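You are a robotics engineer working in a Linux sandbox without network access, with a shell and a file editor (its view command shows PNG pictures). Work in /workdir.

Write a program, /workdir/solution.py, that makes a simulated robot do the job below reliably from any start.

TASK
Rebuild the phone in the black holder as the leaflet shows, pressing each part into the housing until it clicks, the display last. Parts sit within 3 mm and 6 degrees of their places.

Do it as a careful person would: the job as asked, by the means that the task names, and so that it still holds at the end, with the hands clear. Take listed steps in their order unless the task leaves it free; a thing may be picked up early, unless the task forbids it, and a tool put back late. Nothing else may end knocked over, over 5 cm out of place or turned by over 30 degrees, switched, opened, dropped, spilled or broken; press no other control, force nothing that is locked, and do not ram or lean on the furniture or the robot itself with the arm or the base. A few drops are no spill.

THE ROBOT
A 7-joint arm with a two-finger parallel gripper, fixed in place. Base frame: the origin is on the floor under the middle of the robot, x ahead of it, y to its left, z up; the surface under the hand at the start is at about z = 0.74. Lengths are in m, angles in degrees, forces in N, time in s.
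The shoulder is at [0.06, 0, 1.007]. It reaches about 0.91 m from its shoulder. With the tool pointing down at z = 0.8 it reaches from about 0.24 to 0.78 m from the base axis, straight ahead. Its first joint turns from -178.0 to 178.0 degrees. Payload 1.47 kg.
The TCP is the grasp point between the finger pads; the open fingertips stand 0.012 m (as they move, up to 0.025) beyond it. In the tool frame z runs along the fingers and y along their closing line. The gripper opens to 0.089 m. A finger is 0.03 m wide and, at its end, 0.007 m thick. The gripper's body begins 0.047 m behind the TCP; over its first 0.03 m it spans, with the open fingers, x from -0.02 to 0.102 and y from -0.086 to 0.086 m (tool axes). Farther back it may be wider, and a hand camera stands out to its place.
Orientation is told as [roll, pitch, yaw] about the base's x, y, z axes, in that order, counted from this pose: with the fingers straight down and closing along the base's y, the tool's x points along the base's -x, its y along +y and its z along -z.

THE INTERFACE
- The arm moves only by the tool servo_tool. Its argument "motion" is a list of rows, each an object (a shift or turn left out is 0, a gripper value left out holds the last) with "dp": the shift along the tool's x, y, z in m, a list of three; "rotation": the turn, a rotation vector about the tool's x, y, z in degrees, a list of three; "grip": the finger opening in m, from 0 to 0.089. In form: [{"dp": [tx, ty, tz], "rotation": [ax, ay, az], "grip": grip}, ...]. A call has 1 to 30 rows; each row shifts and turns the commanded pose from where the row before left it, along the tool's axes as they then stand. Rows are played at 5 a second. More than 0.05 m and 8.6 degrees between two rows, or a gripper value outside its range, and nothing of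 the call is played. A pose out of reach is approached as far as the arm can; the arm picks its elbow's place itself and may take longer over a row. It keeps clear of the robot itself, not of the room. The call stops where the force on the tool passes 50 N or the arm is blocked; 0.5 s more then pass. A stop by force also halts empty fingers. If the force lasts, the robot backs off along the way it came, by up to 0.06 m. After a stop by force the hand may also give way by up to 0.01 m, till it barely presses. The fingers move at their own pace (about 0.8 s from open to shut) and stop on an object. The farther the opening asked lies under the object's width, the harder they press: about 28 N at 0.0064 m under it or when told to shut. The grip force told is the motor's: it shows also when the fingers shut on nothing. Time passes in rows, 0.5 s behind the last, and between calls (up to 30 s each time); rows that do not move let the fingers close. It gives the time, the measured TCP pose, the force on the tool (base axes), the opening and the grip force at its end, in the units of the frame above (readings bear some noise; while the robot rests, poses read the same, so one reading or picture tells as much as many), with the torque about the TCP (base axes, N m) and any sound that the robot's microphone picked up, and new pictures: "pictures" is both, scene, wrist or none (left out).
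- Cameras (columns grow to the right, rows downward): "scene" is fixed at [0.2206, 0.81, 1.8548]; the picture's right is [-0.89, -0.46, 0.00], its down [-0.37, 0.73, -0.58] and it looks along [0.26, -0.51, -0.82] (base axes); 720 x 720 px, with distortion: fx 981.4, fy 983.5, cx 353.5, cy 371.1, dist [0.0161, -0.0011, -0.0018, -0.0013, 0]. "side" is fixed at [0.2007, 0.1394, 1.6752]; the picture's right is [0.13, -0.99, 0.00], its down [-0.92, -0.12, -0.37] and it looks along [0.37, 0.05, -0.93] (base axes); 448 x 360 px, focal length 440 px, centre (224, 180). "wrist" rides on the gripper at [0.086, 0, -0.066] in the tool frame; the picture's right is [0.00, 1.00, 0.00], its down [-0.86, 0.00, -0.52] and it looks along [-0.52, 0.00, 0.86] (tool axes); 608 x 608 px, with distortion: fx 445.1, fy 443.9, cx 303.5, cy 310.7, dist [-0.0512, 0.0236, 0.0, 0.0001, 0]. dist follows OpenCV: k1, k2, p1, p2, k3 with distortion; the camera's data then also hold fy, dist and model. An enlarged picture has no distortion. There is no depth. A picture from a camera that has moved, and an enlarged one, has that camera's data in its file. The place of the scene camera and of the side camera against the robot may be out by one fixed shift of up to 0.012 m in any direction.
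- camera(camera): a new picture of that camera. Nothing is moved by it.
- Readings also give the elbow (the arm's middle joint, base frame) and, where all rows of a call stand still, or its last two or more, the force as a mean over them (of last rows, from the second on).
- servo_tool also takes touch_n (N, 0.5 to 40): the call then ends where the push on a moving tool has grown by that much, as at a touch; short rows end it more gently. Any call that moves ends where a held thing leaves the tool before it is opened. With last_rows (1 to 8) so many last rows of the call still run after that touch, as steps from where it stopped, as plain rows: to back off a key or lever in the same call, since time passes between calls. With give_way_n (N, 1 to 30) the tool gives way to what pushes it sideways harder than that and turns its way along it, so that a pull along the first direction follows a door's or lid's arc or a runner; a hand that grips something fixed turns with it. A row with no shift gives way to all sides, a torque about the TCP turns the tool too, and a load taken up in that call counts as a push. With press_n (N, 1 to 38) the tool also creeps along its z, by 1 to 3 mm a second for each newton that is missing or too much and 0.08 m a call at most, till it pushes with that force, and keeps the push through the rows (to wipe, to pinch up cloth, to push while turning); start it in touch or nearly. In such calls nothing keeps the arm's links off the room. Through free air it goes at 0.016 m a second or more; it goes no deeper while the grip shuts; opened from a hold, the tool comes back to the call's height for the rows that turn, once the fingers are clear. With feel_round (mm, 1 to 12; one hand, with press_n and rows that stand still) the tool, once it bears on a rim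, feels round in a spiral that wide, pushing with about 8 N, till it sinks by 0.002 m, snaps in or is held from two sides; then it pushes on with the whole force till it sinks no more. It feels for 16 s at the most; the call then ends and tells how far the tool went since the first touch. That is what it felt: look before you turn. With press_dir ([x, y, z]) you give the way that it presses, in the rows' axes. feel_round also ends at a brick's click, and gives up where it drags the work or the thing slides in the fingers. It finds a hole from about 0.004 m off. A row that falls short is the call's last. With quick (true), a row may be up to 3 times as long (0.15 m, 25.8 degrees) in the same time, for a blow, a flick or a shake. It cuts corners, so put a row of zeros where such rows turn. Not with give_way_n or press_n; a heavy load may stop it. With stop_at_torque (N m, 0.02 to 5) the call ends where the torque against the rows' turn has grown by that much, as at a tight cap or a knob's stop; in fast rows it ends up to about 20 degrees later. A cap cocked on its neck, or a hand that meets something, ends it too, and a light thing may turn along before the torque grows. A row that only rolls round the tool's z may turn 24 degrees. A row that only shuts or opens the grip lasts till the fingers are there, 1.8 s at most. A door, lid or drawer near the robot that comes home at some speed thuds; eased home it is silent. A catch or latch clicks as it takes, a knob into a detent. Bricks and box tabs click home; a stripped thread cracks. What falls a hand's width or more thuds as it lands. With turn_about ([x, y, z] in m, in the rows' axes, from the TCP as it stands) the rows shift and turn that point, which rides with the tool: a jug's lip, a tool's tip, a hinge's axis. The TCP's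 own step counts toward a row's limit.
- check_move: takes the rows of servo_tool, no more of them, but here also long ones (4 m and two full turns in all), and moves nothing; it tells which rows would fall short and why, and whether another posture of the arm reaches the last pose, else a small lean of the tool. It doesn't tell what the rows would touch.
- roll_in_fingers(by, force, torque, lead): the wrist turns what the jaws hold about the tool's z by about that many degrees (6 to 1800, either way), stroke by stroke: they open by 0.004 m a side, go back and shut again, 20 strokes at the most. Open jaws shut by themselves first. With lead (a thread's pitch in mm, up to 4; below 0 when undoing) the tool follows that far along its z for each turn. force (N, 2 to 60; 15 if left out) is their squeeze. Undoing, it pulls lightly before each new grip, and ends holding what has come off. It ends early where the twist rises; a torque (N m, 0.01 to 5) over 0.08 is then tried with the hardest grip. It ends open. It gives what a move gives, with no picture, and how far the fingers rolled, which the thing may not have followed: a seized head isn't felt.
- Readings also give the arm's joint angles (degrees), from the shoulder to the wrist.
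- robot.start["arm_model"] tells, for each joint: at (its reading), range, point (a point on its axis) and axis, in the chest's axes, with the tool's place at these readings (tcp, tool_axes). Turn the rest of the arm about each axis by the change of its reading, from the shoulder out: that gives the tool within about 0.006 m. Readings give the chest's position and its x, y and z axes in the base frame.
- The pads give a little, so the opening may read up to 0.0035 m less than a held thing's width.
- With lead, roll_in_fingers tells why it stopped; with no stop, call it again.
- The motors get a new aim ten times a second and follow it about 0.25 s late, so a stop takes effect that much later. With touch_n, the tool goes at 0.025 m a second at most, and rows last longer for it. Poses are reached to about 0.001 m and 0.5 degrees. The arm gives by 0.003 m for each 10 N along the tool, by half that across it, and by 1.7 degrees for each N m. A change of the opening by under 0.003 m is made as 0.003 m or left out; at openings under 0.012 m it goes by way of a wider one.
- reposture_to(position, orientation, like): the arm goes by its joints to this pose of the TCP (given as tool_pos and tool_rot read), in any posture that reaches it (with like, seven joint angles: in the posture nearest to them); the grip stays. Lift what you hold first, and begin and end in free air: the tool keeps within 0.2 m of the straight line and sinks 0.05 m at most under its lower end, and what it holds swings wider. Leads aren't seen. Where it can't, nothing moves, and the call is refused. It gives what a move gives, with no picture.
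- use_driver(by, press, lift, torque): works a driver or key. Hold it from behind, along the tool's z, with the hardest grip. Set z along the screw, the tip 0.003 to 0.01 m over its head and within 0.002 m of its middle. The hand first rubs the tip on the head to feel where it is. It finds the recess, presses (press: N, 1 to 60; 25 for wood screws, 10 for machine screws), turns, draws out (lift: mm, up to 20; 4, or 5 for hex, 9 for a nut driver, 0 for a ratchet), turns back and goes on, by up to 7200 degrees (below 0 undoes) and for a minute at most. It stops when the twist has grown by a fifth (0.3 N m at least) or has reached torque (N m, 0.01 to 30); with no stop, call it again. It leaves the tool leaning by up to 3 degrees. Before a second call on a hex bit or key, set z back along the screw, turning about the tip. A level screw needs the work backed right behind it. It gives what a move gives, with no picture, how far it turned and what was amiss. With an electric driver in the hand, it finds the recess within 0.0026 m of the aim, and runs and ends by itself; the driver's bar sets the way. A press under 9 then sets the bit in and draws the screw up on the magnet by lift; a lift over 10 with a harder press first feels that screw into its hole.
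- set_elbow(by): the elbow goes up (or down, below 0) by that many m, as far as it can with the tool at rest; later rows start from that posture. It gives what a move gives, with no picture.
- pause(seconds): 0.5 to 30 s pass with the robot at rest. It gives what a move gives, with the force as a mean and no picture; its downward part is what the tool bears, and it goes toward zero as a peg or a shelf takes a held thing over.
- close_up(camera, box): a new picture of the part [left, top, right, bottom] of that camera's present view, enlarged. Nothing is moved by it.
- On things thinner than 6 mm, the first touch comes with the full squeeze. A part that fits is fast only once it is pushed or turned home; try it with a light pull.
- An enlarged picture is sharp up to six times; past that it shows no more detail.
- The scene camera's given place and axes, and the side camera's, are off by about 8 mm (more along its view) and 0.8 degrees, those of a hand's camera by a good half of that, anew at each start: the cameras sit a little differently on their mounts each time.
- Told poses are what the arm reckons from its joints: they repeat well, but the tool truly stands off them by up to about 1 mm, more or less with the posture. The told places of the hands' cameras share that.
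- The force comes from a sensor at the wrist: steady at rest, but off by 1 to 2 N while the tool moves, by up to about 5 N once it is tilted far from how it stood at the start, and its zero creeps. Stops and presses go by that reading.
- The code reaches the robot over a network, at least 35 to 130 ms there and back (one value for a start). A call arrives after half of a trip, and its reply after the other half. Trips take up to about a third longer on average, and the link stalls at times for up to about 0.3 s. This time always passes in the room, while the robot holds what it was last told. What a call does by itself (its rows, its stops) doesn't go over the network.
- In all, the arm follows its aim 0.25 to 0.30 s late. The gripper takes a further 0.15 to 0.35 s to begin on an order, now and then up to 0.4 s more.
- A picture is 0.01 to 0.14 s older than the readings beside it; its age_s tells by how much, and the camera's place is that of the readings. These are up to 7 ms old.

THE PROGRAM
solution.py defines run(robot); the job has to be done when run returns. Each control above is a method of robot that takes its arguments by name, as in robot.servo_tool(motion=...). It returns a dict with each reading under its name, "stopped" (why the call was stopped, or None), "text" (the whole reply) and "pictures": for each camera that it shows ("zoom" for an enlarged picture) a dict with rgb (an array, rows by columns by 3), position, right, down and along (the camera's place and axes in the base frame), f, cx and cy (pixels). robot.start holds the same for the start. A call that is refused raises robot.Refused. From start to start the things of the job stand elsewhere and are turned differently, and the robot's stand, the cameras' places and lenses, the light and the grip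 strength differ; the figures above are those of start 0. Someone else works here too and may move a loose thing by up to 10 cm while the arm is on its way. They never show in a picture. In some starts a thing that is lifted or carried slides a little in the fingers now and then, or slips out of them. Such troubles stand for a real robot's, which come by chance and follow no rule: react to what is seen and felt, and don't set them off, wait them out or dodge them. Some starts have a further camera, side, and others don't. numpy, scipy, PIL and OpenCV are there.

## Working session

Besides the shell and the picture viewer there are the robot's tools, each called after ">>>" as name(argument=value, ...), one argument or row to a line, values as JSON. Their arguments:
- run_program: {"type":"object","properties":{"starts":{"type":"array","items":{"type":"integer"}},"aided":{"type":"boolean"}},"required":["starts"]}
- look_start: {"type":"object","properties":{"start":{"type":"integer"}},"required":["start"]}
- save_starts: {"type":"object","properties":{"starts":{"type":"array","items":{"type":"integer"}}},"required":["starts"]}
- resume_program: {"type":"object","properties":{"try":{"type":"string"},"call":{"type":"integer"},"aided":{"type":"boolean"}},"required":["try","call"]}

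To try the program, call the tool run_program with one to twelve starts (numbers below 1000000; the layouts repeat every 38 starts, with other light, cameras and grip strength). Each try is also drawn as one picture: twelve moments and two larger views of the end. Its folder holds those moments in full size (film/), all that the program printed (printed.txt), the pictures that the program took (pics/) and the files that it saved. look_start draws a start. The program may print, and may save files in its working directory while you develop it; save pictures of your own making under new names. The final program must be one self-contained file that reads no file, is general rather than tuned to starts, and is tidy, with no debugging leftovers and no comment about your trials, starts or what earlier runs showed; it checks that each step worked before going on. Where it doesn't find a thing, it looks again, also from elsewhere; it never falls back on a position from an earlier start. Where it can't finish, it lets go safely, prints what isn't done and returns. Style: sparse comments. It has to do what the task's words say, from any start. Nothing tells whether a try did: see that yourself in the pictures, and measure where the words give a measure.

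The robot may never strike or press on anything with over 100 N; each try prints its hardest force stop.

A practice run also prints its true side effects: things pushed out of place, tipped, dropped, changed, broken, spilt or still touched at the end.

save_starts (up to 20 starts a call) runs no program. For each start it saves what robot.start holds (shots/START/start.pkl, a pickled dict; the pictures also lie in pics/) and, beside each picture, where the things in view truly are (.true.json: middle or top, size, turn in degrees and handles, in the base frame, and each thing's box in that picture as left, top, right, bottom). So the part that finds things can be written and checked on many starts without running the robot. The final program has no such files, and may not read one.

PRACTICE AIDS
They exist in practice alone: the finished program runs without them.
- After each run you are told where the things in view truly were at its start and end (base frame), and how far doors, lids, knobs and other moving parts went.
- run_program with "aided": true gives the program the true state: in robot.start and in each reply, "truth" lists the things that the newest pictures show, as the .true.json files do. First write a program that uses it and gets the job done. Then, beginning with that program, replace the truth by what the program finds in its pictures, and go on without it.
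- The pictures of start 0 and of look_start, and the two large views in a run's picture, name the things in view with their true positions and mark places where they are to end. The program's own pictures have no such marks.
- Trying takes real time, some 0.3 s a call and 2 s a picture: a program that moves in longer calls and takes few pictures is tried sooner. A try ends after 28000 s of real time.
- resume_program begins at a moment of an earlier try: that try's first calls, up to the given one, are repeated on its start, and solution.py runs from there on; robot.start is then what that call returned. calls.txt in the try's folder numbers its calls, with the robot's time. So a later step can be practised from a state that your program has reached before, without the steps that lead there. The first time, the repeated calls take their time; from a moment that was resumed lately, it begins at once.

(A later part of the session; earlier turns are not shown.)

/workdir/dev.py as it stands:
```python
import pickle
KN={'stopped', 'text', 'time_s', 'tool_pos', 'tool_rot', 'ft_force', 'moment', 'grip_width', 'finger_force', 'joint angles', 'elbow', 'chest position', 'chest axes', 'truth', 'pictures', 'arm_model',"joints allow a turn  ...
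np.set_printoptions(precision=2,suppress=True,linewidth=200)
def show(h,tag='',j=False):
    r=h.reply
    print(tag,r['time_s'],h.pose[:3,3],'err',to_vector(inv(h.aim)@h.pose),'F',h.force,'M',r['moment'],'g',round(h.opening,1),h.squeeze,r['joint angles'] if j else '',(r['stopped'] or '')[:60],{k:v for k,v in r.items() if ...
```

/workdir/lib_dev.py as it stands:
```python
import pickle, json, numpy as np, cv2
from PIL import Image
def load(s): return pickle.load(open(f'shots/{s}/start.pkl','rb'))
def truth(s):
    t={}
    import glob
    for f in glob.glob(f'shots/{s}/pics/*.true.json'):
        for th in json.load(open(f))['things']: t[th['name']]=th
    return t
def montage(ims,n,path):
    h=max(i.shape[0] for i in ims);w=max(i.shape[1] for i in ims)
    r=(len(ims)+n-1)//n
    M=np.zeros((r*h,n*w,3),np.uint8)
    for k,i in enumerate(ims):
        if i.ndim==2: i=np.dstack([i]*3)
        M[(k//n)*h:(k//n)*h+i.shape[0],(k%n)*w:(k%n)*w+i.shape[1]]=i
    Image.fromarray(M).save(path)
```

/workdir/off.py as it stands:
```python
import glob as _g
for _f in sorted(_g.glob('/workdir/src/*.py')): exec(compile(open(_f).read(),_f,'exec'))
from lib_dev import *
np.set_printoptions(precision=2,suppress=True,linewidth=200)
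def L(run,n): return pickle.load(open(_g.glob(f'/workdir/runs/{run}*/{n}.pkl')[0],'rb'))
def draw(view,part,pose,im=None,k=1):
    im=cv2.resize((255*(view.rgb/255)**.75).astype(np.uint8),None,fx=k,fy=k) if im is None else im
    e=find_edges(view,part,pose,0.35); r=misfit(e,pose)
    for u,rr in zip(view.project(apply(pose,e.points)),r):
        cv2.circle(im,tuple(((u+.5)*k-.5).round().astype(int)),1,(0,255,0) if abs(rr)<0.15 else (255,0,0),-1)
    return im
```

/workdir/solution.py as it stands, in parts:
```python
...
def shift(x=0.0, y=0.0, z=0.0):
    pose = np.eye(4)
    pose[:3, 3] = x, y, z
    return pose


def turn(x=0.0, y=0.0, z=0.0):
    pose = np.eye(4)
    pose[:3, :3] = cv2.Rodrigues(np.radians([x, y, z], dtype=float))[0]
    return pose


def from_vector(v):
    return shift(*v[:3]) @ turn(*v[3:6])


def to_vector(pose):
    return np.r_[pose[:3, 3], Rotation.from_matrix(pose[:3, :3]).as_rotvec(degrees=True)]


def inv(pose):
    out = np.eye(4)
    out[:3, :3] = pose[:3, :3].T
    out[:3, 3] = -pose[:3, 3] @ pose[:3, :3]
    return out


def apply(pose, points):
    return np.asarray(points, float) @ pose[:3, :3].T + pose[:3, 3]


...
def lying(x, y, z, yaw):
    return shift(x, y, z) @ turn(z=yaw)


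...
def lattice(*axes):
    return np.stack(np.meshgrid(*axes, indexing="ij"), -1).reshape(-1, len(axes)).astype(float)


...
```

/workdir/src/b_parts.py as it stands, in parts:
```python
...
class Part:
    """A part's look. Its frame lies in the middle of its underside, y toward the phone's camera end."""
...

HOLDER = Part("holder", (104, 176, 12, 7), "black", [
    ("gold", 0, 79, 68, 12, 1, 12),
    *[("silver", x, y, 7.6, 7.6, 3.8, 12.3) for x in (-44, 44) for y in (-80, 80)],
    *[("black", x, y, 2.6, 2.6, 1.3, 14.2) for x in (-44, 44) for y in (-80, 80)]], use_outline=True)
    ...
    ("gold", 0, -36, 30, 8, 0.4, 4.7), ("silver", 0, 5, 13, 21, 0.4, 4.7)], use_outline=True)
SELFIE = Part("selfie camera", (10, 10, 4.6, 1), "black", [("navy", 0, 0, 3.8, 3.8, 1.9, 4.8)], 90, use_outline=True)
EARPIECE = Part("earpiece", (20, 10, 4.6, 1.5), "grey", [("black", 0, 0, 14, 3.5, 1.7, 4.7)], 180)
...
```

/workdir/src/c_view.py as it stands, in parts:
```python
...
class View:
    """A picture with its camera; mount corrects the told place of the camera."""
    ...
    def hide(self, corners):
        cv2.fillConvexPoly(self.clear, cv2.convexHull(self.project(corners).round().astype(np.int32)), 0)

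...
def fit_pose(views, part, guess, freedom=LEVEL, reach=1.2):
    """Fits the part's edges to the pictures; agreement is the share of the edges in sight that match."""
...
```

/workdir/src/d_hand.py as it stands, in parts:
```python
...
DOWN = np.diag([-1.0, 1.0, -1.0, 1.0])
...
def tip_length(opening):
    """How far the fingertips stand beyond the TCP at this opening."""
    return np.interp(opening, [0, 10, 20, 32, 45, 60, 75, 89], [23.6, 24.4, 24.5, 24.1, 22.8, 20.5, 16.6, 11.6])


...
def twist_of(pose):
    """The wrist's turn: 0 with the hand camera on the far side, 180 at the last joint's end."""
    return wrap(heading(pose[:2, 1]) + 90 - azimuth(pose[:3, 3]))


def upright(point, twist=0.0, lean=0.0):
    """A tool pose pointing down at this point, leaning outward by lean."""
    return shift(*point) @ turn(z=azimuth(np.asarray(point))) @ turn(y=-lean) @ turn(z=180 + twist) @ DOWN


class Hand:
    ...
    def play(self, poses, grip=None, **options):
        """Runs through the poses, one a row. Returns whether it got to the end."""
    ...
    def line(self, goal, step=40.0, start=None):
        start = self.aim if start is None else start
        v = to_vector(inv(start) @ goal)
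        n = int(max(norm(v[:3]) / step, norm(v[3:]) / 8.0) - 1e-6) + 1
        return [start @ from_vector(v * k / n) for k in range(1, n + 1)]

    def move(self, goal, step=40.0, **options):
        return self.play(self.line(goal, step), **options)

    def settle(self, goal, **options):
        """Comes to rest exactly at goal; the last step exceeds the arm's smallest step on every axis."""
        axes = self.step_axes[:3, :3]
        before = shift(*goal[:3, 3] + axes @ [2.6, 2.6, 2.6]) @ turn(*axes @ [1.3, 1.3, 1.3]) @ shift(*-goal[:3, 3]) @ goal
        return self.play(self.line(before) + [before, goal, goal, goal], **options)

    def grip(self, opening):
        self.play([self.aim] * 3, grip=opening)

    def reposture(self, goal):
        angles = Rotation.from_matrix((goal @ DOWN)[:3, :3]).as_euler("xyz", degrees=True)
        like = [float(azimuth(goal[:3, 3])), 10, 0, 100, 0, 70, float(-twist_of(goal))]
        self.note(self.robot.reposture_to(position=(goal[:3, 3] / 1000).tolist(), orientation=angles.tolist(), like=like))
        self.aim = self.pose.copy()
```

View /workdir/m.png

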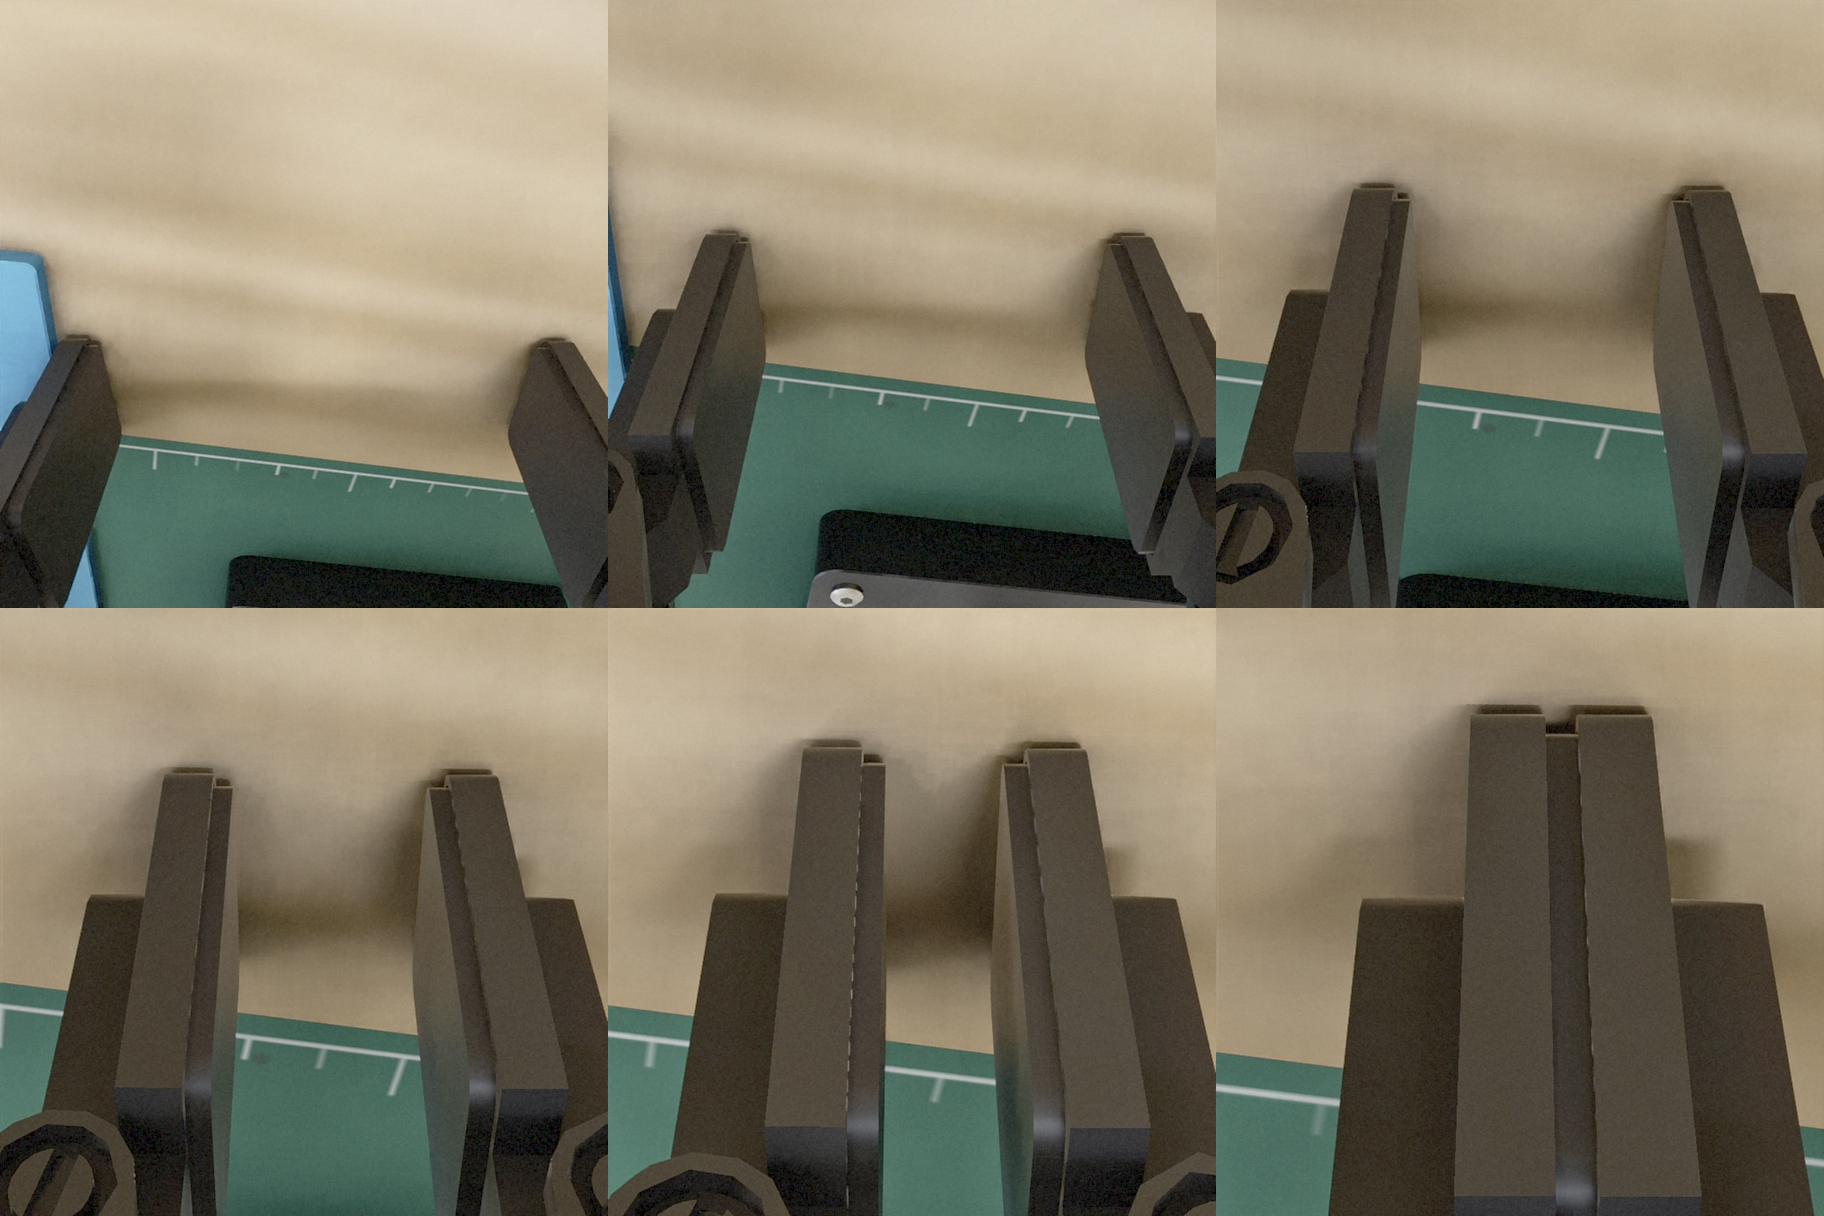

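```bash
cd /workdir && python - <<'EOF'
s=open('src/b_parts.py').read()
i=s.index('HOLDER = Part')
s=s[:i]+'''HOLDER = Part("holder", (103.3, 175.2, 14.4, 5.8), "black", [
    ("gold", 0, 80, 66.2, 12.2, 0.6, 14),
    *[("silver", x, y, 7.2, 7.2, 3.6, 15.1) for x in (-44, 44) for y in (-80, 80)],
    *[("black", x, y, 2.4, 2.4, 1.2, 16) for x in (-44, 44) for y in (-80, 80)]], use_outline=True)
HOUSING = Part("housing", (60, 128, 5.2, 6), "silver", [
    ("black", 0, 0, 56.6, 124.6, 4.4, 5.2),
    ("silver", -11.3, 2.5, 32.66, 82.66, 0.6, 1.2, 3.1), ("silver", 17.7, 2.5, 19.66, 82.66, 0.6, 1.2, 3.1),
    ("silver", -20.5, 55, 10.66, 10.66, 0.6, 1.2, 3.1), ("silver", -1, 55, 20.66, 10.66, 0.6, 1.2, 3.1),
    ("silver", 19.5, 53.5, 14.66, 14.66, 0.6, 1.2, 3.1), ("silver", -21, -51.5, 11.6, 11.6, 5.8, 1.2, 3.1),
    ("silver", -4, -51.5, 16.66, 18.66, 0.6, 1.2, 3.1), ("silver", 17, -51.5, 20.66, 18.66, 0.6, 1.2, 3.1),
    ("black", 19.5, 53.5, 8.9, 8.9, 4.45, 1.2)])
BOARD = Part("main board", (19, 82, 2.4, 1), "green", [
    ("silver", 0, -33, 13, 11, 0.4, 2.6), ("black", 0, -14, 11, 7, 0.3, 2.5), ("black", 0, -3, 11, 11, 0.3, 2.5),
    ("black", 0, 11.5, 9, 6, 0.3, 2.5), ("black", 0, 28, 12, 5, 0.3, 2.45), ("gold", 0, 28, 10, 1.5, 0.3, 2.45),
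    ("gold", 0, 19.75, 5, 4, 1.4, 4.2), ("gold", 0, 36.25, 5, 4, 1.4, 4.2)], use_outline=True)
BATTERY = Part("battery", (32, 82, 4.6, 1.5), "black", [
    ("gold", 0, -36, 30, 8, 0.4, 4.65), ("silver", 0, 5, 13.1, 21.1, 0.4, 4.65)], use_outline=True)
'''+s[s.index('SELFIE = Part'):]
open('src/b_parts.py','w').write(s)
s=open('src/d_hand.py').read()
s=s.replace('''like=like))
        self.aim = self.pose.copy()''','''like=like))
        self.aim = goal.copy()''')
open('src/d_hand.py','w').write(s)
EOF
cat > exp.py <<'EOF'
MOUNT=from_vector([-3.45,-1.29,-7.15,-.77,.34,-.28])
INTOOL=None
class X:
    def __init__(s,robot):
        s.robot=robot
        robot.start.setdefault('pictures',{}); 
        if 'scene' not in robot.start['pictures']: robot.start['pictures']['scene']={'right':SCENE_RIGHT}
        s.h=Hand(robot); s.n=0
    def look(s,pts,name,margin=4):
        h=s.h
        c=apply(inv(h.pose@INTOOL@MOUNT),pts); uv=WF*c[:,:2]/c[:,2:]+WC
        lo,hi=uv.min(0),uv.max(0); k=min(303,max(51,(hi-lo).max()/2+margin*WF/c[:,2].mean()))
        u,v=np.clip((lo+hi)/2,k,608-k)
        z=dict(s.robot.close_up(camera='wrist',box=[int(u-k),int(v-k),int(u-k)+int(2*k),int(v-k)+int(2*k)])['pictures']['zoom'])
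        z['tool']=h.pose;z['aim']=h.aim;z['joints']=h.reply['joint angles'];z['opening']=h.opening
        pickle.dump(z,open(name+'.pkl','wb'))
        v=View(z,MOUNT); v.tool=v.told@inv(INTOOL); tip=tip_length(h.opening); o=h.opening/2
        for sg in (-1,1):
            v.hide(apply(v.tool,lattice([-16,16],[sg*(o-.3),sg*(o+10)],[tip-40,tip+1])))
            v.hide(apply(v.tool,lattice([-14,20],[sg*o,sg*(o+18)],[tip-70,tip-20])))
        return v
    def corners(s,part,pose): return apply(pose,lattice([-part.w/2,part.w/2],[-part.h/2,part.h/2],[0,part.thick]))
    def find(s,part,guess,name,freedom=RAISED,reach=3):
        v=s.look(s.corners(part,guess),name); f=fit_pose([v],part,guess,LEVEL,reach); f=fit_pose([v],part,f.pose,freedom,1.5)
        print(name,part,to_vector(f.pose),round(f.agreement,2),round(f.visible,2)); return f.pose,v
    def down(s,dist,n=2,step=1.0):
        h=s.h; h.move(shift(z=-dist)@h.aim,step,touch_n=n); show(h,'down'); return h.pose[2,3]-tip_length(h.opening)
    def truth(s,*names):
        t={t['name']:t for t in s.robot.camera(camera='side')['truth']}
        for n in names: print(n,{k:v for k,v in t.get(n,{}).items() if k not in('name','size','box')})
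def hold(part,depth,opening,ang=90,at=(0,0)):
    """tool pose in the part frame; ang 90/-90 closes along x, 0/180 along y"""
    return shift(*at,part.thick-depth+tip_length(opening))@turn(z=ang)@DOWN
EOF
python - <<'EOF' >> exp.py
import sys; sys.path.insert(0,'/workdir')
from off import *
import glob
Z=[pickle.load(open(f,'rb')) for f in glob.glob('/workdir/runs/008*/*.pkl')]
T=[inv(z['tool'])@View(z).told for z in Z]
d=np.array([to_vector(inv(T[0])@t) for t in T]); print('#',d.std(0))
print('INTOOL=from_vector(%s)'%to_vector(T[0]@from_vector(d.mean(0))).round(3).tolist())
s=load(19)['pictures']; print('SCENE_RIGHT=',list(map(float,s['scene']['right'])));w=s['wrist'];print('WF=%r;WC=np.array([%r,%r])'%(w['f'],w['cx'],w['cy']))
EOF
tail -4 exp.py
cat > t6.py <<'EOF'
def run(robot):
    x=X(robot); h=x.h
    h.reposture(upright([560,-50,900],60)); show(h,'rep',1)
    H=lying(682.9,11.6,753.5,-86.75); HO=lying(609.25,-108.22,741.1,-89.95)
    G=hold(HOUSING,4,60,-90); print(twist_of(H@G))
    h.settle(shift(z=20)@H@G,grip=72); show(h,'above',1)
    H,v=x.find(HOUSING,H,'h0')
    h.settle(H@G); show(h,'at')
    h.grip(0); show(h,'grip'); print(h.reply['text'])
    h.play([h.aim]*3); show(h,'grip')
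    h.move(shift(z=20)@h.aim,10); show(h,'lift')
    S=HO@shift(z=14)
    h.settle(shift(z=16)@S@G); show(h,'over',1)
    P,v=x.find(HOUSING,h.pose@inv(G),'h1',FREE)
    print('inhand',to_vector(G@inv(v.tool)@P)); G=inv(P)@v.tool
    HO,v=x.find(HOLDER,HO,'ho1'); S=HO@shift(z=14)
    h.settle(shift(z=10)@S@G); show(h,'over')
    P,v=x.find(HOUSING,h.pose@inv(G),'h2',FREE); print('rel',to_vector(inv(S)@P))
    x.down(14,3); print(h.reply['text'])
    P,v=x.find(HOUSING,h.pose@inv(G),'h3',FREE); print('rel',to_vector(inv(S)@P))
    for k in range(5):
        h.move(shift(z=-1)@h.aim); show(h,'push')
    P,v=x.find(HOUSING,P,'h4',FREE); print('rel',to_vector(inv(S)@P))
    h.move(shift(z=5)@h.aim); show(h,'back')
    h.grip(72); show(h,'open')
    h.settle(shift(z=20)@h.aim)
    P,v=x.find(HOUSING,P,'h5',FREE); print('rel',to_vector(inv(S)@P))
    x.truth('phone housing')
EOF
cat src/*.py dev.py exp.py t6.py > solution.py
```

```text
# [0.34 0.37 0.17 0.06 0.05 0.04]
INTOOL=from_vector([86.556, -0.021, -67.156, -24.38, -24.432, 87.609])
SCENE_RIGHT= [0.7255, -0.6883, 0.0]
WF=445.1;WC=np.array([303.5,310.7])
```

>>> run_program(
  starts=[19],
  aided=true,
)

```text
start 19: the program ran to its end; ended at 30 s after 25 calls; force stops 0; side effects: none; picture: runs/009_start19/film.png
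truly, at the start (base frame, m): phone housing middle [0.684, 0.01, 0.755], turned -87.0 degrees; main board middle [0.686, 0.165, 0.754], turned -87.0 degrees; flat battery middle [0.433, -0.02, 0.742], turned -21.0 degrees; main camera middle [0.634, -0.323, 0.754], turned -80.0 degrees; earpiece middle [0.564, -0.328, 0.754], turned -90.0 degrees; selfie camera middle [0.638, -0.378, 0.754], turned -91.0 degrees; loudspeaker middle [0.474, -0.255, 0.754], turned -81.0 degrees; charging module middle [0.479, -0.324, 0.754], turned -92.0 degrees; vibration motor middle [0.568, -0.383, 0.754], turned -86.0 degrees; shield can middle [0.559, -0.003, 0.753], turned -85.0 degrees; display link middle [0.558, 0.052, 0.753], turned -94.0 degrees; link cover middle [0.557, 0.107, 0.752], turned -86.0 degrees; motor bracket middle [0.555, 0.167, 0.752], turned -93.0 degrees; display panel middle [0.598, -0.244, 0.752], turned -88.0 degrees; small parts board middle [0.558, -0.309, 0.746], turned -86.0 degrees
truly, at the end (base frame, m): phone housing middle [0.61, -0.11, 0.757], turned -90.0 degrees; main board middle [0.686, 0.165, 0.754], turned -87.0 degrees; flat battery middle [0.433, -0.02, 0.742], turned -21.0 degrees; main camera middle [0.634, -0.323, 0.754], turned -80.0 degrees; earpiece middle [0.564, -0.328, 0.754], turned -90.0 degrees; selfie camera middle [0.638, -0.378, 0.754], turned -91.0 degrees; loudspeaker middle [0.474, -0.255, 0.754], turned -81.0 degrees; charging module middle [0.479, -0.324, 0.754], turned -92.0 degrees; vibration motor middle [0.568, -0.383, 0.754], turned -86.0 degrees; shield can middle [0.559, -0.003, 0.753], turned -85.0 degrees; display link middle [0.558, 0.052, 0.753], turned -94.0 degrees; link cover middle [0.557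, 0.107, 0.752], turned -86.0 degrees; motor bracket middle [0.555, 0.167, 0.752], turned -93.0 degrees; display panel middle [0.598, -0.244, 0.752], turned -88.0 degrees; large parts board middle [0.637, 0.084, 0.746], turned -89.0 degrees; small parts board middle [0.558, -0.309, 0.746], turned -86.0 degrees
 17.5 [ 608.3 -108.1  787.7] err [-0.08 -0.41 -0.21  0.09 -0.16 -0.02] F [ 0.05 -0.04 -0.23] M [0.02, 0.01, 0.0] g 60.0 27.8   
h2 housing [ 608.61 -108.    765.59    0.02    0.32  -89.93] 0.96 0.95
rel [-0.39 -0.64 10.28 -0.19  0.22  0.02]
down 20.9 [ 608.6 -108.4  777.7] err [ 0.22 -0.11 -0.   -0.01 -0.06 -0.02] F [0.3 0.  0.8] M [-0.01, -0.1, 0.01] g 60.0 27.5  stopped in row 13: the force on the tool changed by as much  {'stopped in row 13': "the force on the tool changed by as much as was asked; the commanded pose now lies on the row's line, as far along as the tool got"}
time_s: 20.9
tool_pos: [0.6086, -0.1084, 0.7777]
tool_rot: [0.4, 0.1, -179.8]
ft_force: [0.3, 0.0, 0.8]
moment: [-0.01, -0.1, 0.01]
grip_width: 0.06
finger_force: 27.5
joint angles: [-8.3, 31.5, -3.1, 107.1, 1.9, 41.3, -12.5]
elbow: [0.255, -0.031, 1.229]
joints allow a turn about the tool's z of: [220.0, -200.0]
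chest position: [0.0001, 0.0, 1.007]
chest axes: [[1.0, 0.0, 0.0], [0.0, 1.0, 0.0], [0.0, 0.0, 1.0]]
stopped in row 13: the force on the tool changed by as much as was asked; the commanded pose now lies on the row's line, as far along as the tool got
h3 housing [ 609.1  -108.26  755.51    0.1     0.2   -89.92] 0.95 0.95
rel [-0.13 -0.15  0.2  -0.07  0.19  0.03]
push 21.9 [ 608.8 -108.4  777.6] err [ 0.43 -0.1  -0.9  -0.01 -0.06 -0.02] F [-0.6  0.1  2.4] M [-0.01, -0.06, 0.0] g 60.0 27.5   
push 22.8 [ 608.6 -108.5  777.6] err [ 0.23  0.01 -1.9  -0.01 -0.06 -0.02] F [1.3 0.1 3.4] M [-0.02, 0.0, 0.01] g 60.0 28.0   
push 23.7 [ 608.8 -108.5  777.6] err [ 0.43  0.01 -2.9  -0.01 -0.06 -0.02] F [-2.   0.3  6.2] M [0.0, -0.03, 0.0] g 60.0 27.5   
push 24.6 [ 608.9 -108.5  777.6] err [ 0.53  0.02 -3.9  -0.01 -0.06 -0.02] F [-0.1  0.4  6.6] M [-0.01, 0.04, 0.0] g 60.0 28.1   
push 25.5 [ 608.9 -108.6  777.6] err [ 0.54  0.13 -4.9  -0.01 -0.06 -0.02] F [-0.9  0.6  8.6] M [-0.01, 0.09, 0.0] g 60.0 27.9   
h4 housing [ 609.46 -108.47  755.37    0.12    0.17  -89.92] 0.95 0.95
rel [ 0.09  0.21  0.07 -0.03  0.19  0.03]
back 26.5 [ 608.5 -108.6  777.7] err [ 0.12  0.09  0.   -0.01 -0.06 -0.02] F [ 3.1 -0.3 -0.2] M [-0.02, -0.08, -0.01] g 60.0 28.1   
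open 28.2 [ 608.3 -108.6  777.5] err [-0.08  0.09  0.2  -0.01  0.04 -0.01] F [ 0.42 -0.06  0.09] M [0.01, 0.0, 0.0] g 72.1 0.0   
h5 housing [ 609.09 -108.48  755.35    0.02    0.15  -89.95] 0.97 1.0
rel [ 0.1  -0.16  0.05 -0.08  0.11  0.  ]
phone housing {'centre': [0.61, -0.11, 0.757], 'yaw': -90.0, 'tilt': 0, 'foot_top_z': [0.754, 0.759]}
```

```bash
cd /workdir && tail -4 runs/009_start19/calls.txt | cut -c1-200; cat >> exp.py <<'EOF'
def swing(h,goal):
    """travel with the twist interpolated through its allowed range"""
    a,b=twist_of(h.aim),twist_of(goal)
    if abs(a-b)>150: h.move(upright((h.aim[:3,3]+goal[:3,3])/2,(a+b)/2))
    h.move(goal,25)
def install(x,part,P,seat,ang,depth,stop,tag,force=25,press_ang=None,PH=None,grip=0):
    h=x.h; w=part.w if abs(ang)==90 else part.h
    G=hold(part,depth,w,ang)
    swing(h,shift(z=25)@P@G)
    h.settle(shift(z=6)@P@G,grip=0); h.grip(0); show(h,'above',1)
    top=x.down(9); print('top',top)
    P=P.copy(); P[2,3]=top-part.thick+CAMZ
    h.move(shift(z=6)@h.aim); h.settle(shift(z=6)@P@G,grip=w+10); h.grip(w+10)
    P1,v=x.find(part,P,tag+'0'); P=fit_pose([v],part,P,LEVEL,3).pose
    h.settle(shift(z=-CAMZ)@P@G); show(h,'at'); print('depth',top-(h.pose[2,3]-tip_length(w)))
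    h.grip(grip); show(h,'grip')
    h.move(shift(z=25)@h.aim,10); show(h,'lift')
    S=PH@seat
    swing(h,shift(z=22)@S@G)
    h.settle(shift(z=8)@S@G); show(h,'over',1)
    Q=h.pose@shift(z=-CAMZ)@inv(G)
    v=x.look(np.r_[x.corners(part,Q),x.corners(part,S)],tag+'1',15)
    f=fit_pose([v],part,Q,FREE if part.big else LEVEL,2); g=fit_pose([v],HOUSING,PH,RAISED,1.5); Q=f.pose
    print('inhand',to_vector(G@inv(v.tool)@Q),f.agreement,f.visible,'housing',to_vector(inv(PH)@g.pose),g.agreement,g.visible)
    S=g.pose@seat; G=inv(Q)@v.tool
    h.settle(shift(z=5)@S@G); show(h,'over')
    Q,v=x.find(part,h.pose@inv(G),tag+'2',FREE if part.big else LEVEL); print('rel',to_vector(inv(S)@Q))
    z=x.down(7,2); print('tip over floor',z+CAMZ-PH[2,3]-1.2)
    Q,v=x.find(part,h.pose@inv(G),tag+'3',FREE if part.big else LEVEL); print('rel',to_vector(inv(S)@Q))
    h.grip(w+4); show(h,'open')
    h.settle(shift(z=12)@h.aim)
    Q,v=x.find(part,S,tag+'4',FREE if part.big else (.2,.2,9,1,1,5)); print('rel',to_vector(inv(S)@Q))
    GP=hold(part,0,0,ang if press_ang is None else press_ang)
    h.settle(shift(z=5)@S@GP,grip=0); h.grip(0)
    z=x.down(8,2); print('tip over floor',z+CAMZ-PH[2,3]-1.2)
    for n in (6,10,15,force):
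        h.play([h.aim]*4,press_n=n); show(h,'press %d'%n); h.aim=h.pose.copy()
        print('tip over floor',h.pose[2,3]-tip_length(0)+CAMZ-PH[2,3]-1.2, h.reply['text'].split('\n')[12:])
    h.move(shift(z=25)@h.aim); show(h,'up'); h.settle(h.aim)
    Q,v=x.find(part,S,tag+'5',FREE if part.big else (.2,.2,9,1,1,5)); print('rel',to_vector(inv(S)@Q))
CAMZ=0.0
EOF
cat > t7.py <<'EOF'
def run(robot):
    x=X(robot); h=x.h
    PH=lying(609.09,-108.48,755.35,-89.95)
    install(x,BOARD,lying(684.4,166,753,-86.8),shift(17.7,2.5,1.2),-90,1.8,4,'b',PH=PH)
    x.truth('main board')
EOF
cat src/*.py dev.py exp.py t7.py > solution.py
```

```text
22 28.2 s servo_tool
23 29.9 s servo_tool
24 30.0 s close_up
25 30.1 s camera
```

>>> resume_program(
  try="009_start19",
  call=23,
  aided=true,
)

```text
start 19: the program ran to its end; ended at 73 s after 32 calls; force stops 0; side effects: none; picture: runs/010_start19/film.png
truly, at the start (base frame, m): phone housing middle [0.684, 0.01, 0.755], turned -87.0 degrees; main board middle [0.686, 0.165, 0.754], turned -87.0 degrees; flat battery middle [0.433, -0.02, 0.742], turned -21.0 degrees; main camera middle [0.634, -0.323, 0.754], turned -80.0 degrees; earpiece middle [0.564, -0.328, 0.754], turned -90.0 degrees; selfie camera middle [0.638, -0.378, 0.754], turned -91.0 degrees; loudspeaker middle [0.474, -0.255, 0.754], turned -81.0 degrees; charging module middle [0.479, -0.324, 0.754], turned -92.0 degrees; vibration motor middle [0.568, -0.383, 0.754], turned -86.0 degrees; shield can middle [0.559, -0.003, 0.753], turned -85.0 degrees; display link middle [0.558, 0.052, 0.753], turned -94.0 degrees; link cover middle [0.557, 0.107, 0.752], turned -86.0 degrees; motor bracket middle [0.555, 0.167, 0.752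], turned -93.0 degrees; display panel middle [0.598, -0.244, 0.752], turned -88.0 degrees; small parts board middle [0.558, -0.309, 0.746], turned -86.0 degrees
truly, at the end (base frame, m): phone housing middle [0.61, -0.12, 0.761], turned -91.0 degrees; main board middle [0.686, 0.163, 0.754], turned -86.0 degrees; flat battery middle [0.433, -0.02, 0.742], turned -21.0 degrees; main camera middle [0.634, -0.323, 0.754], turned -80.0 degrees; earpiece middle [0.564, -0.328, 0.754], turned -90.0 degrees; selfie camera middle [0.638, -0.378, 0.754], turned -91.0 degrees; loudspeaker middle [0.474, -0.255, 0.754], turned -81.0 degrees; charging module middle [0.479, -0.324, 0.754], turned -92.0 degrees; vibration motor middle [0.568, -0.383, 0.754], turned -86.0 degrees; shield can middle [0.559, -0.003, 0.753], turned -85.0 degrees; display link middle [0.558, 0.052, 0.753], turned -94.0 degrees; link cover middle [0.557, 0.107, 0.752], turned -86.0 degrees; motor bracket middle [0.555, 0.167, 0.752], turned -93.0 degrees; display panel middle [0.598, -0.244, 0.752], turned -88.0 degrees; small parts board middle [0.558, -0.309, 0.746], turned -86.0 degrees; large parts board middle [0.637, 0.084, 0.746], turned -89.0 degrees
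 [ 608.8  -126.83  763.84   -3.01    6.17  -90.39] 0.25 0.39
rel [ 0.83 -2.97  7.   -5.84  2.01 -0.55]
down 56.4 [ 609.7 -129.   780.2] err [ 0.82  1.12 -0.14  0.26 -0.04 -0.18] F [-0.4  0.1  0.9] M [-0.01, -0.07, 0.01] g 0.0 22.7  stopped in row 6: the force on the tool changed by as much a {'stopped in row 6': "the force on the tool changed by as much as was asked; the commanded pose now lies on the row's line, as far along as the tool got"}
tip over floor 0.050000000000000044
b3 main board [ 614.53 -127.07  761.65    0.46   -1.1   -89.83] 0.19 0.42
rel [ 1.08  2.77  4.81  0.99 -0.41  0.1 ]
open 58.2 [ 609.8 -126.9  781.7] err [ 0.87 -1.11 -1.44  0.36 -0.13 -0.07] F [0.61 2.   1.72] M [0.09, -0.06, 0.02] g 23.2 0.1   
b4 main board [ 611.2  -128.15  757.97   -3.41   -0.08  -87.95] 0.09 0.97
rel [ 2.15 -0.57  1.13 -2.13 -2.24  1.96]
down 64.2 [ 611.7 -126.9  787.2] err [-0.06  0.91 -0.    0.2   0.    0.06] F [0.3 0.3 0.2] M [-0.02, 0.06, 0.0] g 0.0 22.8  stopped in row 3: the force on the tool changed by as much a {'stopped in row 3': "the force on the tool changed by as much as was asked; the commanded pose now lies on the row's line, as far along as the tool got"}
tip over floor 7.05
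press 6 65.7 [ 612.4 -126.8  787.1] err [0.64 0.81 0.1  0.1  0.2  0.06] F [-2.25  0.68  5.88] M [0.0, 0.11, 0.02] g 0.0 23.3   
tip over floor 6.949999999999977 ['chest axes: [[1.0, 0.0, 0.0002], [0.0, 1.0, 0.0], [-0.0002, 0.0, 1.0]]']
press 10 67.2 [ 612.4 -126.8  787. ] err [-0.   0.   0.1  0.1 -0.  -0. ] F [-2.4   1.01  8.68] M [0.01, 0.15, 0.03] g 0.0 22.7   
tip over floor 6.849999999999954 ['chest axes: [[1.0, 0.0, 0.0003], [0.0, 1.0, -0.0001], [-0.0003, 0.0001, 1.0]]']
press 15 68.6 [ 612.5 -126.9  786.9] err [ 0.1  0.1  0.1  0.  -0.  -0.1] F [-5.03  1.78 13.95] M [0.05, 0.21, 0.06] g 0.0 22.4   
tip over floor 6.750000000000045 ['chest axes: [[1.0, 0.0, 0.0004], [0.0, 1.0, -0.0001], [-0.0004, 0.0001, 1.0]]']
press 25 70.1 [ 612.7 -127.   786.7] err [ 0.2  0.1  0.2  0.  -0.1 -0.1] F [-10.17   2.97  23.6 ] M [0.09, 0.4, 0.08] g 0.0 22.7   
tip over floor 6.549999999999886 ['chest axes: [[1.0, 0.0, 0.0008], [0.0, 1.0, -0.0002], [-0.0008, 0.0002, 1.0]]']
up 71.0 [ 611.2 -126.8  796. ] err [0. 0. 0. 0. 0. 0.] F [0.4 0.3 0. ] M [-0.03, 0.05, 0.0] g 0.0 22.3   
b5 main board [ 612.1  -127.24  756.09   -1.9    -2.43  -93.38] 0.1 0.57
rel [ 1.24  0.33 -0.75  0.33 -2.74 -3.46]
main board {'centre': [0.686, 0.163, 0.754], 'yaw': -86.0, 'tilt': 0, 'foot_top_z': [0.752, 0.757]}
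```

```bash
cd /workdir && sed -i "s/(r\['stopped'\] or '')\[:60\],{k:v for k,v in r.items() if k not in KN} or ''/(r['stopped'] or '')[:40],{k:v for k,v in r.items() if k not in KN and not k.startswith('stopped')} or ''/" dev.py; head -12 runs/010_start19/printed.txt | cut -c1-210; cat runs/010_start19/calls.txt | head -40 | tail -20; cat > mm.py <<'EOF'
import sys
from off import *
run=sys.argv[1]; ns=sys.argv[2:]
ims=[L(run,n)['rgb'] for n in ns]
if len(ims)>6: ims=[cv2.resize(i,(480,480),interpolation=cv2.INTER_AREA) for i in ims]
montage([(255*(i/255)**.7).astype(np.uint8) for i in ims],3 if len(ims)<=6 else 4,'m.png')
EOF
python mm.py 010 b0 b1 b5
```

```text
above 35.9 [684.9 165.3 783.4] err [ 0.46  0.73  0.69 -0.1  -0.    0.3 ] F [-0.16  0.09 -0.02] M [0.01, -0.02, 0.0] g 0.0 22.9 [13.8, 46.4, 1.4, 79.9, -1.4, 53.6, 12.7]  
down 37.6 [684.7 165.3 779.4] err [ 0.26  0.72  0.   -0.1  -0.    0.3 ] F [ 0.2 -0.4  0.4] M [0.09, 0.0, 0.0] g 0.0 22.2  stopped in row 6: the force on the tool changed by as much a {'stopped in row 6': "the f
top 755.8
b0 main board [684.7  166.43 753.87  -0.     0.   -86.76] 0.91 1.0
at 43.3 [684.4 166.1 778.4] err [ 0.03  0.3   0.09 -0.   -0.2  -0.05] F [-0.06 -0.06  0.08] M [-0.01, -0.01, 0.0] g 28.8 0.2   
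depth 1.8899999999999864
grip 45.1 [684.7 166.2 779.1] err [ 0.33  0.22 -0.61  0.1  -0.1  -0.05] F [0.01 0.57 1.61] M [-0.02, 0.03, 0.01] g 0.0 22.2   
lift 46.1 [684.8 165.6 797.5] err [ 0.4   0.82 -0.    0.1  -0.1   0.05] F [-0.1  0.2  0.4] M [-0.02, -0.01, -0.01] g 0.0 22.6  stopped in row 3: the held thing left the tool; the commande {'stopped in row 3': '
over 52.7 [ 611.8 -127.5  789.6] err [ 0.19  1.32  0.04  0.1   0.1  -0.15] F [-0.07  0.05 -0.18] M [-0.01, 0.0, 0.0] g 0.0 23.2 [-10.5, 31.4, -2.9, 104.9, 2.4, 43.8, -14.8]  
inhand [ 0.13  3.75  3.65  2.29 -5.33 -0.05] 0.23684210526315788 0.41605839416058393 housing [-0.18  0.15  0.29 -0.    0.    0.01] 0.985239852398524 0.4608843537414966
over 54.5 [ 609.  -128.5  783.7] err [ 0.11  0.59 -0.43  0.26 -0.04 -0.18] F [-0.19  0.04  0.08] M [-0.06, -0.03, 0.01] g 0.0 22.5   
b2 main board [ 608.8  -126.83  763.84   -3.01    6.17  -90.39] 0.25 0.39
21 26.5 s servo_tool
22 28.2 s servo_tool
23 29.9 s servo_tool
24 32.9 s servo_tool
25 34.6 s servo_tool
26 35.9 s servo_tool
27 37.6 s servo_tool
28 38.5 s servo_tool
29 40.2 s servo_tool
30 41.4 s servo_tool
31 41.5 s close_up
32 43.3 s servo_tool
33 45.1 s servo_tool
34 46.1 s servo_tool
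35 50.2 s servo_tool
36 52.7 s servo_tool
37 52.8 s close_up
38 54.5 s servo_tool
39 54.6 s close_up
40 56.4 s servo_tool
```

View /workdir/m.png

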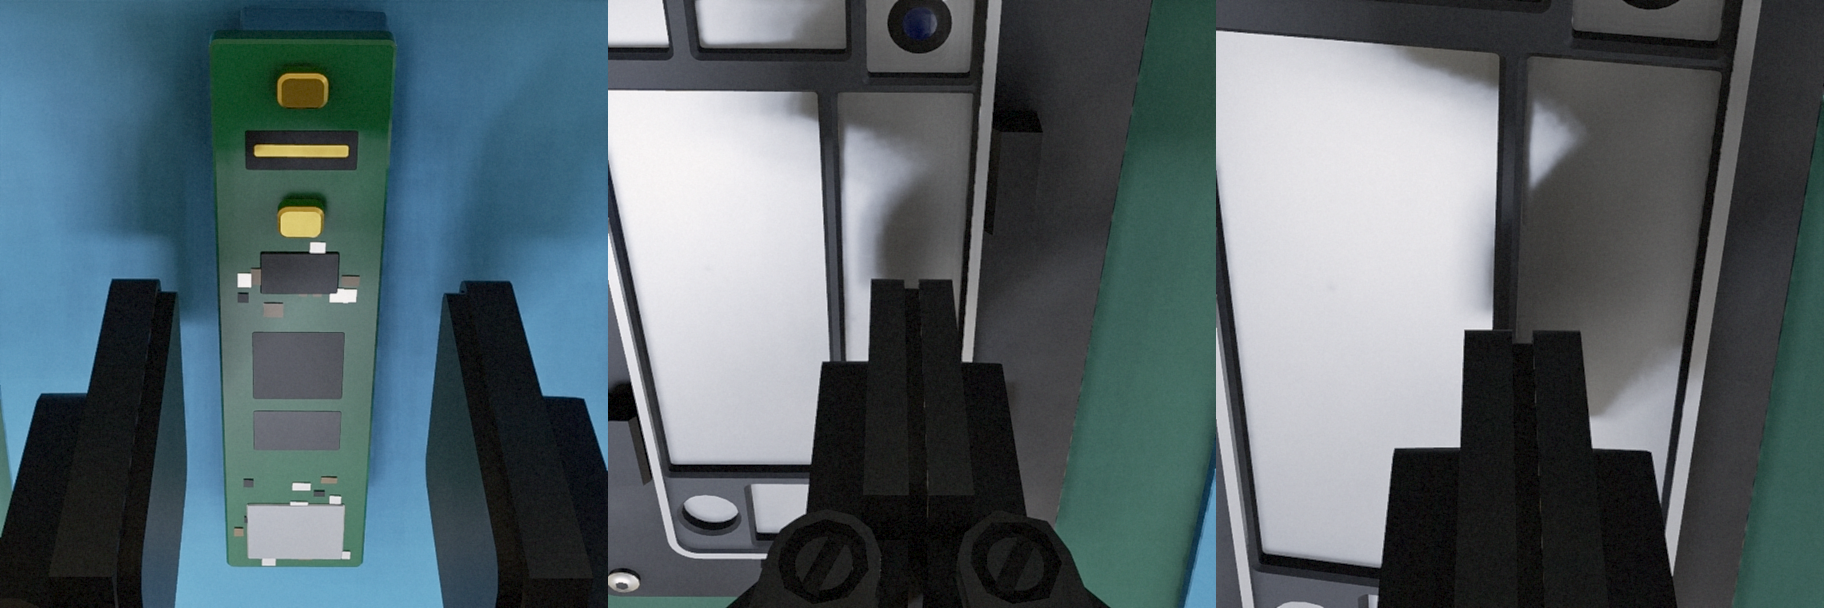

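```bash
cd /workdir && python - <<'EOF'
s=open('src/d_hand.py').read()
s=s.replace('''        return self.play(self.line(before) + [before, goal, goal, goal], **options)
''','''        reached = self.play(self.line(before) + [before, goal, goal, goal], **options)
        self.miss = to_vector(inv(goal) @ self.pose)
        self.aim = self.pose.copy()
        return reached
''')
open('src/d_hand.py','w').write(s)
EOF
cat > t7.py <<'EOF'
def run(robot):
    x=X(robot); h=x.h
    P=lying(684.4,166.3,753.4,-86.8); top=755.8
    for depth in (4,3,2.5,2,1.5,1):
        h.settle(P@hold(BOARD,depth,19,-90)); print('== depth',depth,round(top-h.pose[2,3]+24.5,2),h.miss)
        for g in (17,14,0):
            h.grip(g); show(h,'grip %g'%g)
            if h.opening<14: break
            if g!=14:
                h.move(shift(z=5)@h.aim); 
                Q,v=x.find(BOARD,shift(z=5)@P,'g%g_%g'%(depth,g),FREE,3); print('   in hand',to_vector(hold(BOARD,0,19,-90)@inv(v.tool)@Q))
                h.move(shift(z=-5)@h.aim)
        h.grip(27)
        if h.opening<26: h.grip(27)
EOF
cat src/*.py dev.py exp.py t7.py > solution.py
```

```text
(no output)
```

>>> resume_program(
  try="010_start19",
  call=32,
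)

```text
start 19: the program ran to its end; ended at 113 s after 60 calls; force stops 0; side effects: none; picture: runs/011_start19/film.png
truly, at the start (base frame, m): phone housing middle [0.684, 0.01, 0.755], turned -87.0 degrees; main board middle [0.686, 0.165, 0.754], turned -87.0 degrees; flat battery middle [0.433, -0.02, 0.742], turned -21.0 degrees; main camera middle [0.634, -0.323, 0.754], turned -80.0 degrees; earpiece middle [0.564, -0.328, 0.754], turned -90.0 degrees; selfie camera middle [0.638, -0.378, 0.754], turned -91.0 degrees; loudspeaker middle [0.474, -0.255, 0.754], turned -81.0 degrees; charging module middle [0.479, -0.324, 0.754], turned -92.0 degrees; vibration motor middle [0.568, -0.383, 0.754], turned -86.0 degrees; shield can middle [0.559, -0.003, 0.753], turned -85.0 degrees; display link middle [0.558, 0.052, 0.753], turned -94.0 degrees; link cover middle [0.557, 0.107, 0.752], turned -86.0 degrees; motor bracket middle [0.555, 0.167, 0.752], turned -93.0 degrees; display panel middle [0.598, -0.244, 0.752], turned -88.0 degrees; small parts board middle [0.558, -0.309, 0.746], turned -86.0 degrees
truly, at the end (base frame, m): phone housing middle [0.61, -0.11, 0.757], turned -90.0 degrees; main board middle [0.685, 0.164, 0.754], turned -87.0 degrees; flat battery middle [0.433, -0.02, 0.742], turned -21.0 degrees; main camera middle [0.634, -0.323, 0.754], turned -80.0 degrees; earpiece middle [0.564, -0.328, 0.754], turned -90.0 degrees; selfie camera middle [0.638, -0.378, 0.754], turned -91.0 degrees; loudspeaker middle [0.474, -0.255, 0.754], turned -81.0 degrees; charging module middle [0.479, -0.324, 0.754], turned -92.0 degrees; vibration motor middle [0.568, -0.383, 0.754], turned -86.0 degrees; shield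 can middle [0.559, -0.003, 0.753], turned -85.0 degrees; display link middle [0.558, 0.052, 0.753], turned -94.0 degrees; link cover middle [0.557, 0.107, 0.752], turned -86.0 degrees; motor bracket middle [0.555, 0.167, 0.752], turned -93.0 degrees; display panel middle [0.598, -0.244, 0.752], turned -88.0 degrees; large parts board middle [0.637, 0.084, 0.746], turned -89.0 degrees; pouch cell middle [0.59, 0.352, 0.756], turned -86.0 degrees
4 [ 0.39  0.22 -0.11 -0.1  -0.    0.1 ]
grip 17 71.0 [684.8 166.  777.9] err [-0.01  0.1   0.    0.    0.    0.  ] F [0.06 0.12 0.03] M [-0.01, 0.01, 0.0] g 19.2 4.7   
g2.5_17 main board [684.08 166.43 759.09  -0.33  -0.47 -87.12] 0.9 0.89
   in hand [-0.24  0.19  2.76  0.06 -0.48 -0.2 ]
grip 14 74.5 [684.5 165.8 777.8] err [-0.32  0.28  0.1   0.    0.    0.  ] F [-0.24  0.19 -0.11] M [-0.03, -0.03, 0.0] g 18.8 13.0   
grip 0 76.2 [684.5 165.8 777.9] err [-0.32  0.28  0.    0.    0.    0.  ] F [-0.25  0.2   0.02] M [-0.02, 0.0, -0.01] g 18.8 28.1   
g2.5_0 main board [684.09 166.34 759.09  -0.18  -0.29 -87.08] 0.89 0.89
   in hand [-0.25  0.36  2.91  0.08 -0.26 -0.16]
== depth 2 1.5 [-0.21  0.19 -0.51 -0.1  -0.1   0.1 ]
grip 17 83.1 [684.4 166.4 780. ] err [ 0.21 -0.29 -1.2   0.    0.1   0.  ] F [-0.05  0.29  1.01] M [-0.07, -0.02, -0.01] g 16.8 0.6   
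g2_17 main board [684.32 165.78 753.97  -0.29  -0.2  -87.04] 0.93 0.88
   in hand [ 0.35  0.88 -2.53  0.03 -0.25 -0.15]
grip 14 86.2 [684.3 166.7 779.7] err [ 0.13 -0.59 -0.9  -0.2   0.2   0.  ] F [ 0.99 -0.64  2.04] M [-0.11, -0.04, 0.0] g 14.4 2.3   
grip 0 87.8 [684.3 167.6 782.4] err [0. 0. 0. 0. 0. 0.] F [-1.23 -0.21  5.29] M [-0.09, -0.04, -0.05] g 6.4 12.8   
== depth 1.5 5.6 [-0.36  1.08  4.09 -0.   -0.1  -0.2 ]
grip 17 93.8 [684.2 165.2 774.9] err [ 0.1   0.01 -0.2   0.1   0.    0.  ] F [-0.04  0.06 -0.04] M [0.01, -0.03, -0.01] g 18.8 5.3   
g1.5_17 main board [683.82 165.26 759.29  -0.78  -0.52 -86.78] 0.91 0.89
   in hand [-0.22  0.7   5.78 -0.09 -0.92 -0.17]
grip 14 97.2 [684.1 165.2 774.9] err [-0.   0.  -0.2  0.1  0.   0. ] F [0.02 0.66 0.26] M [-0.04, -0.01, -0.01] g 18.8 12.1   
grip 0 98.9 [684.1 165.4 774.9] err [ 0.01 -0.2  -0.2   0.1   0.    0.  ] F [-0.01  0.82  0.16] M [-0.03, -0.02, -0.01] g 18.8 27.8   
g1.5_0 main board [683.78 165.7  759.    -0.62  -0.36 -86.79] 0.92 0.88
   in hand [-0.22  0.53  5.63 -0.11 -0.74 -0.17]
== depth 1 0.8 [-0.31  0.18 -0.21  0.   -0.2   0.  ]
grip 17 106.0 [684.3 165.9 779.9] err [ 0.19  0.21 -0.4   0.    0.1   0.  ] F [-0.06 -0.15  0.04] M [-0.04, 0.0, 0.0] g 16.8 0.5   
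g1_17 main board [684.26 166.14 754.02  -0.31  -0.14 -86.8 ] 0.94 0.88
   in hand [ 0.33  0.76 -3.39  0.05 -0.38 -0.04]
grip 14 109.2 [684.4 166.1 780. ] err [ 0.3   0.02 -0.5   0.    0.1   0.  ] F [-0.08 -0.38  1.51] M [-0.04, -0.03, -0.01] g 14.0 0.2   
grip 0 111.0 [684.3 166.4 779.3] err [ 0.22 -0.29  0.2  -0.    0.1  -0.1 ] F [-0.15  0.12  1.05] M [0.01, 0.0, 0.0] g 0.0 22.3
```

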